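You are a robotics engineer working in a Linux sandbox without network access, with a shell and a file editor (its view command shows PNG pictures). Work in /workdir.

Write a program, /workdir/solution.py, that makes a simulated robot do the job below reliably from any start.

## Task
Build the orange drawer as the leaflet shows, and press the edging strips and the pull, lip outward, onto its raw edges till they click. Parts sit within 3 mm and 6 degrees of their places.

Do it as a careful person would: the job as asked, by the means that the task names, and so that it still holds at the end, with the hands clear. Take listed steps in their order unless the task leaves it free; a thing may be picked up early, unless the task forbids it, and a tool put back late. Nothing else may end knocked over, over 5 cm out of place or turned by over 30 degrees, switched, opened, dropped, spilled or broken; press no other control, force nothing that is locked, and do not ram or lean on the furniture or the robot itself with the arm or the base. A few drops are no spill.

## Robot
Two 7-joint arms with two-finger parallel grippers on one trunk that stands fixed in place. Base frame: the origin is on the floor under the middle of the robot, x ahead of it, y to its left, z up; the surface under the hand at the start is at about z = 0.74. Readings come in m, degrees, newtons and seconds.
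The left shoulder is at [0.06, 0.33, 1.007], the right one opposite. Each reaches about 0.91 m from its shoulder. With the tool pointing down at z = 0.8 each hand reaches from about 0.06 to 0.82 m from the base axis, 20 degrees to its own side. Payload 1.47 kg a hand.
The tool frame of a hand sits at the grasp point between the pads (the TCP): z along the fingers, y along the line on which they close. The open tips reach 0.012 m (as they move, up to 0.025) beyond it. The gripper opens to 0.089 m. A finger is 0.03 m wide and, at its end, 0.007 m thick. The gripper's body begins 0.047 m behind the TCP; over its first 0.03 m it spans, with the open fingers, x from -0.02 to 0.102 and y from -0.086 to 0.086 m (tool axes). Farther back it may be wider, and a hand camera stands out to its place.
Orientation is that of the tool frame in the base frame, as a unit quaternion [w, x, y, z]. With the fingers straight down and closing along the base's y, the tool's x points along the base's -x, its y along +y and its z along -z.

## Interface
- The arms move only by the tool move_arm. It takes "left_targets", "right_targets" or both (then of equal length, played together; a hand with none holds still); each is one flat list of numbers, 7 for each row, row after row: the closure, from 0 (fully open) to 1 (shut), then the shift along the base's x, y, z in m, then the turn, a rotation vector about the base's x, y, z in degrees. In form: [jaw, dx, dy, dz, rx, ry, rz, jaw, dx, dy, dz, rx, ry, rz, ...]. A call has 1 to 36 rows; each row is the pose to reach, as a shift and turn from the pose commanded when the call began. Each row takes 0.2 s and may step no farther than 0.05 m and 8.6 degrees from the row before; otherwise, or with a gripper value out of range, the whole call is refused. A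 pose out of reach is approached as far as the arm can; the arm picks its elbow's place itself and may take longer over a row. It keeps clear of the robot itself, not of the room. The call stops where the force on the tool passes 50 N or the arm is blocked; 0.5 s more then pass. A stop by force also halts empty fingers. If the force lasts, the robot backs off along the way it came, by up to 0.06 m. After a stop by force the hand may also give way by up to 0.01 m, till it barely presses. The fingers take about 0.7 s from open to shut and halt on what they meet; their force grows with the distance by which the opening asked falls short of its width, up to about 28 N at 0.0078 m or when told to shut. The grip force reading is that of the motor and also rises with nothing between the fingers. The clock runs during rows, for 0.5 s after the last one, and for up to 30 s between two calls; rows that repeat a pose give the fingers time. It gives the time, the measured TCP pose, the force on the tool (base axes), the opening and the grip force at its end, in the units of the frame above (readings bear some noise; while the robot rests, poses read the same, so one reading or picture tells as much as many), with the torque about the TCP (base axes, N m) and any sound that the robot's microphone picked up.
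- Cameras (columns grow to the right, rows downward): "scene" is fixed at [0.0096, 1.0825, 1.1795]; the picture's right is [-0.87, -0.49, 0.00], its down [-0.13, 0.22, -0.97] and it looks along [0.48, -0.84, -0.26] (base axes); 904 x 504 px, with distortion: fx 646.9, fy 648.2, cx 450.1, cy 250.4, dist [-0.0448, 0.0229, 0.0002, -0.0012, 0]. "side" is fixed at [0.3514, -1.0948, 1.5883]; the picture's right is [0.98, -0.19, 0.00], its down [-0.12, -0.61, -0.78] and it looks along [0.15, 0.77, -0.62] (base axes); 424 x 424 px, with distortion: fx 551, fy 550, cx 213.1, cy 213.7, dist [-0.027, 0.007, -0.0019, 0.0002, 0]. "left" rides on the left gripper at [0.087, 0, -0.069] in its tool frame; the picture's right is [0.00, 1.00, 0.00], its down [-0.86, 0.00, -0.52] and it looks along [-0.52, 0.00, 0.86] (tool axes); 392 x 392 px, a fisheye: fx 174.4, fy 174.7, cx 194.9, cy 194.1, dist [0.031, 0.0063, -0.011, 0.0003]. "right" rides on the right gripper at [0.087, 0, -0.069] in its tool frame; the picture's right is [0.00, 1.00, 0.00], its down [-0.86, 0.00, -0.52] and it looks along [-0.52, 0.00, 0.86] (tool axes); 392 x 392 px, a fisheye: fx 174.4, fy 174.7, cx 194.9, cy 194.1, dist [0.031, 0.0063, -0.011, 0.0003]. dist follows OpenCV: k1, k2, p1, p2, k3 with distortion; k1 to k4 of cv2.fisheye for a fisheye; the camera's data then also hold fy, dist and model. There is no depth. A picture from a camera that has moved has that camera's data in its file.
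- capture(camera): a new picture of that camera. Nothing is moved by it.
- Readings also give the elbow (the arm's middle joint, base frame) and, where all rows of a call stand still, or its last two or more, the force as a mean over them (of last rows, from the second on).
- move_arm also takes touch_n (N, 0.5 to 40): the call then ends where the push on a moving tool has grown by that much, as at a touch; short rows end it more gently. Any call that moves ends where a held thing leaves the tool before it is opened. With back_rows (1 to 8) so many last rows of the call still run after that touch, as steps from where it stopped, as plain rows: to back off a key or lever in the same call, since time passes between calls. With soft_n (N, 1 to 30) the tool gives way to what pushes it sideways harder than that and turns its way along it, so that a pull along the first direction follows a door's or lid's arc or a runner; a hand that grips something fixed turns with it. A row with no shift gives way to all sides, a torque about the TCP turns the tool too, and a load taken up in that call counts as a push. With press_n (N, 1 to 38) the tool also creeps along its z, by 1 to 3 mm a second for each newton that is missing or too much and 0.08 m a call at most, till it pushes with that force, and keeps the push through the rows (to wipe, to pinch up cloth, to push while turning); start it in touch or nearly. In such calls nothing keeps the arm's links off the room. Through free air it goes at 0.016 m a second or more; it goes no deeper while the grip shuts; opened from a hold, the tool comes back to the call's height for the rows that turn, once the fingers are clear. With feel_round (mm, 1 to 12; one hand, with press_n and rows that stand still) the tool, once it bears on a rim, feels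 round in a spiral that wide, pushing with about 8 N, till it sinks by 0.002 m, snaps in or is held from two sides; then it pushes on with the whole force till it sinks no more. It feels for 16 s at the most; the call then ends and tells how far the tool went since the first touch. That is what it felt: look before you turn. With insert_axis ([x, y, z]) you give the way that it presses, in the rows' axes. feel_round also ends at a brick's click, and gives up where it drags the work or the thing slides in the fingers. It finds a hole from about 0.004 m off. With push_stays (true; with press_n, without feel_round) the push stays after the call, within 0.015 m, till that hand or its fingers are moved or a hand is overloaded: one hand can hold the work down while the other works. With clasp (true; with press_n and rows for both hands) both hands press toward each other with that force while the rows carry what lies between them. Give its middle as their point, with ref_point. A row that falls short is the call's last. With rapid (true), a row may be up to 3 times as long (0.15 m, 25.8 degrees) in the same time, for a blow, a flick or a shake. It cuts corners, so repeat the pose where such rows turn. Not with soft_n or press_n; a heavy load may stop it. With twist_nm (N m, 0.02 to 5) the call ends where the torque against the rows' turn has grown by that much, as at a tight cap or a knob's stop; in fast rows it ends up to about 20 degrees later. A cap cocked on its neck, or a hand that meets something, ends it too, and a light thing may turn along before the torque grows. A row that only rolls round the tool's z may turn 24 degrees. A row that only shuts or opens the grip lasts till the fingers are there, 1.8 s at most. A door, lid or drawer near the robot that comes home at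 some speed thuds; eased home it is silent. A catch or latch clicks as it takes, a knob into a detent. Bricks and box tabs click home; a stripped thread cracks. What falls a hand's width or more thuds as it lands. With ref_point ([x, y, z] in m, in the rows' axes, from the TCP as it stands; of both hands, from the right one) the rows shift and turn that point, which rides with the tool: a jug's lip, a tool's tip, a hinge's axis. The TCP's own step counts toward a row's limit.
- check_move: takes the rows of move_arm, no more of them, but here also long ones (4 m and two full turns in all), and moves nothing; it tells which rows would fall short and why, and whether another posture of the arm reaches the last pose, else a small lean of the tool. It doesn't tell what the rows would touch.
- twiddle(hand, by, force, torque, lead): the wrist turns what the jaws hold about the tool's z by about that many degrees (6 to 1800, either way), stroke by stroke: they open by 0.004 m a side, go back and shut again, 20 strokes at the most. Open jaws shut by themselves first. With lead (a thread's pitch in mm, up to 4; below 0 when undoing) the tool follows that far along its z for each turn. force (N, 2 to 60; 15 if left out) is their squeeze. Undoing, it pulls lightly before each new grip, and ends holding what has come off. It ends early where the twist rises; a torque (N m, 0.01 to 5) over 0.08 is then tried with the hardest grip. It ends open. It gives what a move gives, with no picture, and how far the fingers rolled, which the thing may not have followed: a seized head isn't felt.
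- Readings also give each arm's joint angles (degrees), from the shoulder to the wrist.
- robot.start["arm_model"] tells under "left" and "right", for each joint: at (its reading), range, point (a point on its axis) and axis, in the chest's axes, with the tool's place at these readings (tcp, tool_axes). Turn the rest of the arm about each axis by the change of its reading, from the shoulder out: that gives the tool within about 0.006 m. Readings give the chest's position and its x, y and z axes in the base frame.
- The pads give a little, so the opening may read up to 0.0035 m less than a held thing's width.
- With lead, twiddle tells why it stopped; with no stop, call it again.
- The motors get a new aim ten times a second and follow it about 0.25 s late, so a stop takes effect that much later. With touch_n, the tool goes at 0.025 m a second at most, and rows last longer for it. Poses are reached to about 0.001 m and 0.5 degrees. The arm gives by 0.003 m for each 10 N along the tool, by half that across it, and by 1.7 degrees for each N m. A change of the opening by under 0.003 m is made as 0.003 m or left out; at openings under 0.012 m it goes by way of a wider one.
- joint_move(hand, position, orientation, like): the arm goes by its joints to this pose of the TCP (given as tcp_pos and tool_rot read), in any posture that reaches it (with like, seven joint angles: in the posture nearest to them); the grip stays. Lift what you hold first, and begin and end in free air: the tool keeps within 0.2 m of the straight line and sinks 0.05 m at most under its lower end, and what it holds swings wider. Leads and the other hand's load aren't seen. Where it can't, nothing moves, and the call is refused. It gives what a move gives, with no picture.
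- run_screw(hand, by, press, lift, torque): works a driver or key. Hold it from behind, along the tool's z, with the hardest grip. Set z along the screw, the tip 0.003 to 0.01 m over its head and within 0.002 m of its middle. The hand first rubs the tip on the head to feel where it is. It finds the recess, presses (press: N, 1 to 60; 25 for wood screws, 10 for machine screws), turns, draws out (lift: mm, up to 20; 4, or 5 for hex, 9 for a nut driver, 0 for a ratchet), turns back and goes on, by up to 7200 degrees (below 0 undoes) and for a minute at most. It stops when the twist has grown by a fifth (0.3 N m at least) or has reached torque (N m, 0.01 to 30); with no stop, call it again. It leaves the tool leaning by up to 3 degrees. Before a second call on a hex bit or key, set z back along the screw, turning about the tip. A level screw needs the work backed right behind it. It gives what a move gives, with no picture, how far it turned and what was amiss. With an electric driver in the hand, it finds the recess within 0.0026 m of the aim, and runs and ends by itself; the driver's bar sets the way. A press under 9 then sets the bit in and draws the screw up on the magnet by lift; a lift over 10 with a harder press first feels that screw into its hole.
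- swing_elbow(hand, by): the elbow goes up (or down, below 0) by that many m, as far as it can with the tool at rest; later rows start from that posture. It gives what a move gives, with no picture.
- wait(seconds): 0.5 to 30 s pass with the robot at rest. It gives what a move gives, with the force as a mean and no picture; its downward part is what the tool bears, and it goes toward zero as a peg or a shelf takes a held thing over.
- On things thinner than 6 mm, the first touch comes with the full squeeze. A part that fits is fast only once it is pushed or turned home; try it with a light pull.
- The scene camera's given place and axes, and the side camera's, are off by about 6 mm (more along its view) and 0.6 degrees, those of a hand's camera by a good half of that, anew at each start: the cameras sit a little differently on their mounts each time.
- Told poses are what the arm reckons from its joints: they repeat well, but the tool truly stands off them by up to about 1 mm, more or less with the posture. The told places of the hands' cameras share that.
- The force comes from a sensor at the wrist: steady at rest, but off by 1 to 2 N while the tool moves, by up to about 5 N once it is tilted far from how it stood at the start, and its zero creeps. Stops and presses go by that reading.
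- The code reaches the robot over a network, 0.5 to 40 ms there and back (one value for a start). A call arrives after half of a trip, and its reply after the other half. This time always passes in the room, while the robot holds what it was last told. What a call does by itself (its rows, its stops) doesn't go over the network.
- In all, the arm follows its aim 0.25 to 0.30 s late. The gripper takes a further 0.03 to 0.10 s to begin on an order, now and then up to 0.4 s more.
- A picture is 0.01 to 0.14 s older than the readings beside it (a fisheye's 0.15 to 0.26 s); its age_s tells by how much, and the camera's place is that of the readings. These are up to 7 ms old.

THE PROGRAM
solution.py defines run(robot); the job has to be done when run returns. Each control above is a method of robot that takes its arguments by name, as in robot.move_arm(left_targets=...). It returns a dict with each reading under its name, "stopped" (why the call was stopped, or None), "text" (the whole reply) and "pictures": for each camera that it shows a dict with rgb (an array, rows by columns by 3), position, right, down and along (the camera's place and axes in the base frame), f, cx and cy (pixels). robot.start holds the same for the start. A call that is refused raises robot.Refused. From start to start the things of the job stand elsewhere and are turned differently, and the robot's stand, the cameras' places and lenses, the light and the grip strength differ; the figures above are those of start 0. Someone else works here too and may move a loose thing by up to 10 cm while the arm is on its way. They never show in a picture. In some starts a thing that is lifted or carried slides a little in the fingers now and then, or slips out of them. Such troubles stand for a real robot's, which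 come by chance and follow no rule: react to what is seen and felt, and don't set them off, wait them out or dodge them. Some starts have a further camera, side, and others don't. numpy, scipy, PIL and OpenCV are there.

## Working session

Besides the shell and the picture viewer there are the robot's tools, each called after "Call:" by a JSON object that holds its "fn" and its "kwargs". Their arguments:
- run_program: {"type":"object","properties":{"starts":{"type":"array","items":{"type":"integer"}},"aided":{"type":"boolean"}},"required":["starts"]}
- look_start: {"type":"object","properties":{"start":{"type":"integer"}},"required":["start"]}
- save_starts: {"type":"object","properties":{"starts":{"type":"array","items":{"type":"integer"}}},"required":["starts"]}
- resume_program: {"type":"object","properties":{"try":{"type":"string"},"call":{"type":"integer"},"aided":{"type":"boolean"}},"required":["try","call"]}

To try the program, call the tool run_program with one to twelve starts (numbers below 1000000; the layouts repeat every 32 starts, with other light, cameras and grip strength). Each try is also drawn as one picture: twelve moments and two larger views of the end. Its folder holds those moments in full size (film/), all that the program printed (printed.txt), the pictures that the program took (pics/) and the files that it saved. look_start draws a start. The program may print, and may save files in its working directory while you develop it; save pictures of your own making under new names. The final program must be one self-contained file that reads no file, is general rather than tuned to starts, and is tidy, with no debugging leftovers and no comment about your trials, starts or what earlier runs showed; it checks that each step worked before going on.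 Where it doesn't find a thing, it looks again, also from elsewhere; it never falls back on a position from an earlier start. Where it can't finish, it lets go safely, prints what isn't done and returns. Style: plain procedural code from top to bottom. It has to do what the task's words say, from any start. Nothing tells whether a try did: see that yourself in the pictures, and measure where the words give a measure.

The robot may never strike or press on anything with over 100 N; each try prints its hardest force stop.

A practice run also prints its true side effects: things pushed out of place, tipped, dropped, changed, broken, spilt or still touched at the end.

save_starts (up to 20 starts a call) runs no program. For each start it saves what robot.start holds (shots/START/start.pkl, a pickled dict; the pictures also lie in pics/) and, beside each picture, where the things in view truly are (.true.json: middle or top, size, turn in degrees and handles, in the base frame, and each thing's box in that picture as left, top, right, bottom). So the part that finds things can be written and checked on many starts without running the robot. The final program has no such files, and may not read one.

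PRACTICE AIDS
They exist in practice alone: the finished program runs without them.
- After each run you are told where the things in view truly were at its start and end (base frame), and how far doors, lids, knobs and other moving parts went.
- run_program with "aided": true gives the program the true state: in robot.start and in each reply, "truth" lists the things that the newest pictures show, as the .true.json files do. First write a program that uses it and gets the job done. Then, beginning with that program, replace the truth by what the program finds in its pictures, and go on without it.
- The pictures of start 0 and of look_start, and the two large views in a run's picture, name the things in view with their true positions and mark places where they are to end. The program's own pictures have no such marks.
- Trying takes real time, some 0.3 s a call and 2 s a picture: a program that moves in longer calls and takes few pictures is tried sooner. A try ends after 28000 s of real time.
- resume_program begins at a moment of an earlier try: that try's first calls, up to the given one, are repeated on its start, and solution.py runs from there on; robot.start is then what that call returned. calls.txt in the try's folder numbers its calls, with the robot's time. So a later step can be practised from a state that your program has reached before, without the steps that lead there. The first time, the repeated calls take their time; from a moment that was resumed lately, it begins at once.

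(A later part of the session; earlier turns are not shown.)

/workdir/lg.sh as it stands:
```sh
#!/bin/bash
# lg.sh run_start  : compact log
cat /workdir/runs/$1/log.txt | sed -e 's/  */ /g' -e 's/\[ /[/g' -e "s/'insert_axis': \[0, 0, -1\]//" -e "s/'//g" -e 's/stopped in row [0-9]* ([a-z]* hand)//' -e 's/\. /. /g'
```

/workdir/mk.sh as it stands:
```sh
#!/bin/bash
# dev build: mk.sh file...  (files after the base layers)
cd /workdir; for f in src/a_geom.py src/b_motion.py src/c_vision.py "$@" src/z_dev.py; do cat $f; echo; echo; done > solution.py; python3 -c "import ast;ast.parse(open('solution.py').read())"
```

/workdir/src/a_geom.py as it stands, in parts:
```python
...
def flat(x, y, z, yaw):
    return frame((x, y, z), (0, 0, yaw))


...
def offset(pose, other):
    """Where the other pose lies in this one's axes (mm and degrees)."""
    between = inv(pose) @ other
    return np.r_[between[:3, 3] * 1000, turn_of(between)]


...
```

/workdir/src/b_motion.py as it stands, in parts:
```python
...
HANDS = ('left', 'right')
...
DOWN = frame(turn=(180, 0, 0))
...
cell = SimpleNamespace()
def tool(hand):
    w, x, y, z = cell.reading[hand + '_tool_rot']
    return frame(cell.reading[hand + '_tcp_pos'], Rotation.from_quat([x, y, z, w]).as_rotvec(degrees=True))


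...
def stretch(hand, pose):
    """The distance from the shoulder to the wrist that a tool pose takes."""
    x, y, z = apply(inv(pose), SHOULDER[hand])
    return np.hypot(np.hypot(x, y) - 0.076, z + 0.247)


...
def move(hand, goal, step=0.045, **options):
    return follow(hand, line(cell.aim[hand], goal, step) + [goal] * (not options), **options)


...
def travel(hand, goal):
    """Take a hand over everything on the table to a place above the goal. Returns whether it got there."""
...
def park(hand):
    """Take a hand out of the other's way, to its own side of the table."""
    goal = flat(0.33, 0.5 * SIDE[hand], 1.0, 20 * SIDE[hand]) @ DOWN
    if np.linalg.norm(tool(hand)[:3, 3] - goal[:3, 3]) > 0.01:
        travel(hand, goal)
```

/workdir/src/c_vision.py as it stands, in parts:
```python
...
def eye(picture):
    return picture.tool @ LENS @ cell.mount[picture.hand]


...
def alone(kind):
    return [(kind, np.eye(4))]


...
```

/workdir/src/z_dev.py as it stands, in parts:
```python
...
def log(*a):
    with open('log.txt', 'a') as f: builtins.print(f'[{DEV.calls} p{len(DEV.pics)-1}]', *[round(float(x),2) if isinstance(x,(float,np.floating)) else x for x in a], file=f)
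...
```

View /workdir/v/a.png

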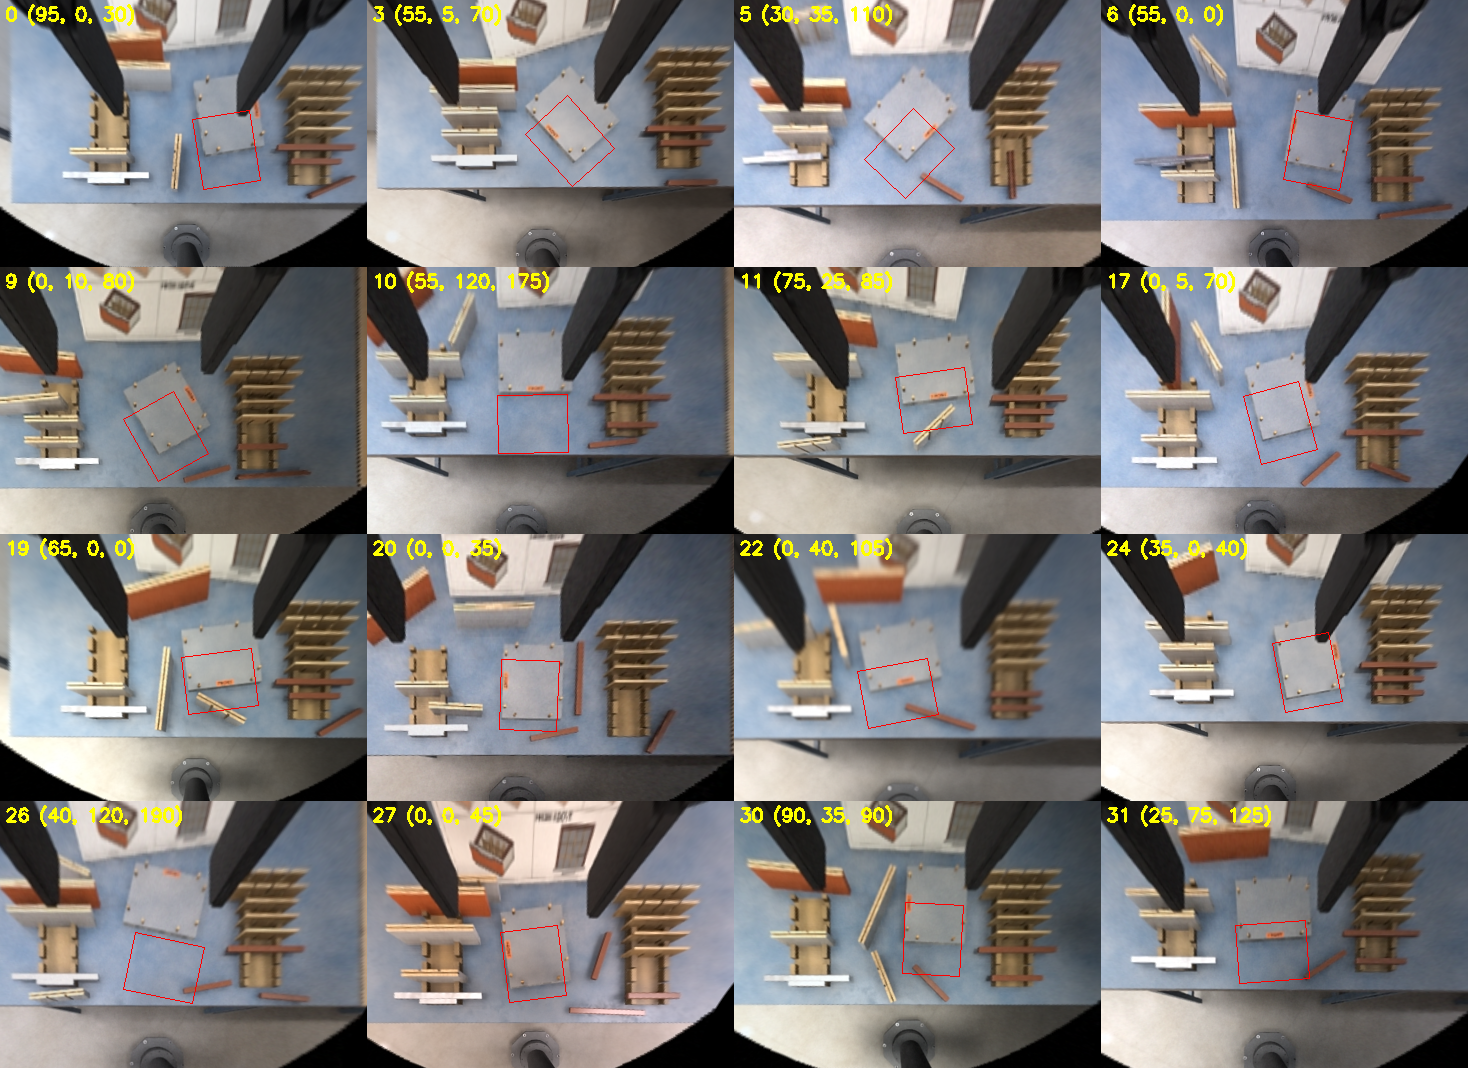

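```bash
cd /workdir && cat > dev/t6.py <<'E'
def run(robot):
    global REACH
    vars(cell).update(robot=robot, reading=robot.start, clicks=0, jaw={h: .03 for h in HANDS}, held={h: None for h in HANDS}, mount={h: np.eye(4) for h in HANDS}, built=alone('bottom'), turning_x=.6, stage='first')
    cell.aim = {h: tool(h) for h in HANDS}
    REACH = 1
    park('left')
    for b, hd in ((10, 90), (10, -90), (35, 170), (35, -150)):
        travel('right', flat(.06,-.33,.87,b) @ flat(.66,0,0,hd-b) @ DOWN)
        for d in (.70,.715,.725,.73,.735,.74,.75):
            g = flat(.06,-.33,.84,b) @ flat(d,0,0,hd-b) @ DOWN
            move('right', g)
            log(b, hd, stretch('right', g)*1000, stretch('right', tool('right'))*1000, np.round(offset(g, tool('right')),1), cell.reading['right_joint angles'][3::3])
    travel('right', flat(.4,-.2,.9,0) @ DOWN)
    for d in (.25,.22,.2,.18):
        g = flat(.06,-.33,.85,40) @ flat(d,0,0,30) @ DOWN
        move('right', g); log(stretch('right', g)*1000, np.round(offset(g, tool('right')),1), cell.reading['right_joint angles'])
E
./mk.sh dev/t6.py
```

```text
(no output)
```

Call:
{"fn": "run_program", "kwargs": {"starts": [10], "aided": true}}

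```text
start 10: the program crashed; ended at 31 s after 21 calls; force stops 0; side effects: none; picture: runs/011_start10/film.png
truly, at the start (base frame, m): drawer bottom middle [0.704, 0.102, 0.753], turned -89.0 degrees; orange drawer front middle [0.852, 0.494, 0.769], turned 134.0 degrees; long drawer back middle [0.675, 0.415, 0.771], turned -90.0 degrees; slotted drawer side middle [0.783, 0.306, 0.765], turned -23.0 degrees; slotted drawer side middle [0.565, 0.415, 0.771], turned -90.0 degrees; long divider middle [0.749, -0.165, 0.765], turned -90.0 degrees; long divider middle [0.788, -0.165, 0.765], turned -90.0 degrees; short divider middle [0.632, -0.165, 0.765], turned -90.0 degrees; short divider middle [0.671, -0.165, 0.765], turned -90.0 degrees; short divider middle [0.71, -0.165, 0.765], turned -90.0 degrees; short edging strip middle [0.515, -0.165, 0.761], turned -90.0 degrees; short edging strip middle [0.47, -0.125, 0.747], turned -84.0 degrees; long edging strip middle [0.593, -0.165, 0.761], turned -90.0 degrees; edge pull strip middle [0.509, 0.415, 0.761], turned -90.0 degrees
truly, at the end (base frame, m): drawer bottom middle [0.704, 0.102, 0.753], turned -89.0 degrees; orange drawer front middle [0.852, 0.494, 0.769], turned 134.0 degrees; long drawer back middle [0.675, 0.415, 0.771], turned -90.0 degrees; slotted drawer side middle [0.783, 0.306, 0.765], turned -23.0 degrees; slotted drawer side middle [0.565, 0.415, 0.771], turned -90.0 degrees; long divider middle [0.749, -0.165, 0.765], turned -90.0 degrees; long divider middle [0.788, -0.165, 0.765], turned -90.0 degrees; short divider middle [0.632, -0.165, 0.765], turned -90.0 degrees; short divider middle [0.671, -0.165, 0.765], turned -90.0 degrees; short divider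 middle [0.71, -0.165, 0.765], turned -90.0 degrees; short edging strip middle [0.515, -0.165, 0.761], turned -90.0 degrees; short edging strip middle [0.47, -0.125, 0.747], turned -84.0 degrees; long edging strip middle [0.593, -0.165, 0.761], turned -90.0 degrees; edge pull strip middle [0.509, 0.415, 0.761], turned -90.0 degrees; leaflet middle [0.988, 0.005, 0.873], turned -87.0 degrees
Traceback (most recent call last):
  File "solution.py", line 608, in run
    real_run(spy(robot))
    ~~~~~~~~^^^^^^^^^^^^
  File "solution.py", line 556, in run
    travel('right', flat(.06,-.33,.87,b) @ flat(.66,0,0,hd-b) @ DOWN)
    ~~~~~~^^^^^^^^^^^^^^^^^^^^^^^^^^^^^^^^^^^^^^^^^^^^^^^^^^^^^^^^^^^
  File "solution.py", line 335, in travel
    if not follow(hand, route(hand, goal)):
           ~~~~~~^^^^^^^^^^^^^^^^^^^^^^^^^
  File "solution.py", line 244, in follow
    cell.reading = cell.robot.move_arm(**{hand + '_targets': as_rows(hand, start, poses[:count])}, **options)
                   ~~~~~~~~~~~~~~~~~~~^^^^^^^^^^^^^^^^^^^^^^^^^^^^^^^^^^^^^^^^^^^^^^^^^^^^^^^^^^^^^^^^^^^^^^^
  File "solution.py", line 585, in call
    r = getattr(robot, name)(**kw)
Refused: targets must be a list of 7 to 252 entries
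```

```bash
cd /workdir && ./lg.sh 011_start10 | cut -c1-160
```

```text
[4 p-1] 10 90 629.11 628.71 [0. -0.8 0.6 0.1 -0.1 -0.2] [49.6, -94.3]
[5 p-1] 10 90 643.99 643.97 [0. -0.1 0.1 0. -0.2 -0.2] [34.7, -90.5]
[6 p-1] call right {} [768.8 -204.9 839.6] [-0.1, -0.3, -0.3] [0.04, -0.01, 0.0] 29.6 right hand out of reach, approached as far as the arm can: row 1 (row 1: t
[6 p-1] 10 90 653.91 648.37 [-0.8 -5.2 0.4 -0.1 -0.1 -0.2] [22.1, -87.2]
[7 p-1] call right {} [768.7 -205.6 839.7] [-0.3, -0.2, 0.0] [0.03, -0.04, 0.01] 29.6 right hand out of reach, approached as far as the arm can: row 1 (row 1: t
[7 p-1] 10 90 658.87 647.45 [-2.4 -10.2 0.3 -0.2 -0.1 -0. ] [18.7, -86.0]
[8 p-1] call right {} [769.2 -205.9 839.9] [-0.1, 0.0, -0.1] [0.0, -0.02, -0.01] 29.6 right hand out of reach, approached as far as the arm can: row 1 (row 1: t
[8 p-1] 10 90 663.84 647.91 [-3.5 -14.6 0.1 -0.2 -0.1 -0. ] [21.0, -86.7]
[9 p-1] call right {} [769.5 -205.7 839.9] [0.1, 0.2, -0.1] [-0.02, 0.01, 0.01] 29.6 right hand out of reach, approached as far as the arm can: row 1 (row 1: th
[9 p-1] 10 90 668.8 648.24 [-4.2 -19.3 0.1 -0.2 -0.1 -0. ] [21.2, -86.7]
[10 p-1] call right {} [770. -206.1 840.5] [0.1, -0.1, -0.1] [0.01, 0.01, 0.0] 29.6 right hand out of reach, approached as far as the arm can: row 1 (row 1: the
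[10 p-1] 10 90 678.73 647.61 [-6.3 -28.6 -0.5 -0.5 -0. 0.5] [18.6, -85.0]
[13 p-1] 10 -90 629.11 628.69 [0.4 0.4 1. 0. 0.2 -0.3] [51.1, 90.8]
[14 p-1] 10 -90 643.99 643.62 [-0.2 0.2 0.1 0.1 0.2 -0.3] [37.0, 92.9]
[15 p-1] call right {} [769.3 -204.5 840. ] [-0.2, -0.2, -0.5] [0.02, -0.04, -0.01] 29.6 right hand out of reach, approached as far as the arm can: row 1 (row 1
[15 p-1] 10 -90 653.91 648.26 [0.4 4.7 0. 0.2 0.1 -0.3] [21.6, 95.6]
[16 p-1] call right {} [769.1 -205.6 839.8] [-0.2, 0.1, -0.1] [-0.02, -0.03, -0.01] 29.6 right hand out of reach, approached as far as the arm can: row 1 (row 1
[16 p-1] 10 -90 658.87 648.56 [2.4 9.8 0.2 0.1 0.1 0.2] [21.6, 95.9]
[17 p-1] call right {} [769.5 -205.5 839.8] [0.0, 0.0, 0.1] [0.01, 0.0, -0.01] 29.6 right hand out of reach, approached as far as the arm can: row 1 (row 1: the
[17 p-1] 10 -90 663.84 648.26 [3.1 14.3 0.2 0.2 0.1 0.2] [19.6, 96.3]
[18 p-1] call right {} [769.4 -205.3 839.8] [0.0, -0.1, 0.1] [0.01, -0.01, -0.01] 29.6 right hand out of reach, approached as far as the arm can: row 1 (row 1: 
[18 p-1] 10 -90 668.8 648.2 [3.8 19.4 0.2 0.2 0.1 0.2] [19.6, 96.3]
[19 p-1] call right {} [769.4 -205.4 839.8] [-0.2, 0.0, 0.0] [0.01, -0.03, 0.0] 29.6 right hand out of reach, approached as far as the arm can: row 1 (row 1: th
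[19 p-1] 10 -90 678.73 648.89 [5.6 29.2 0.2 0.1 0.1 0.2] [22.3, 95.9]
[20 p-1] call right {} [767.4 -206.2 856.7] [-0.1, 0.1, 0.0] [-0.01, -0.02, 0.0] 29.6 right hand out of reach, approached as far as the arm can: row 1 (row 1: t
[21 p-1] real time 20.14 cpu 0.52
```

```bash
cd /workdir && ./lg.sh 011_start10 | grep -E '^\[(6|20) ' | cut -c1-700
```

```text
[6 p-1] call right {} [768.8 -204.9 839.6] [-0.1, -0.3, -0.3] [0.04, -0.01, 0.0] 29.6 right hand out of reach, approached as far as the arm can: row 1 (row 1: the arm is stretched; short by 0.005 m and 0.0 degrees)
[6 p-1] 10 90 653.91 648.37 [-0.8 -5.2 0.4 -0.1 -0.1 -0.2] [22.1, -87.2]
[20 p-1] call right {} [767.4 -206.2 856.7] [-0.1, 0.1, 0.0] [-0.01, -0.02, 0.0] 29.6 right hand out of reach, approached as far as the arm can: row 1 (row 1: the arm is stretched; short by 0.009 m and 0.0 degrees)
```

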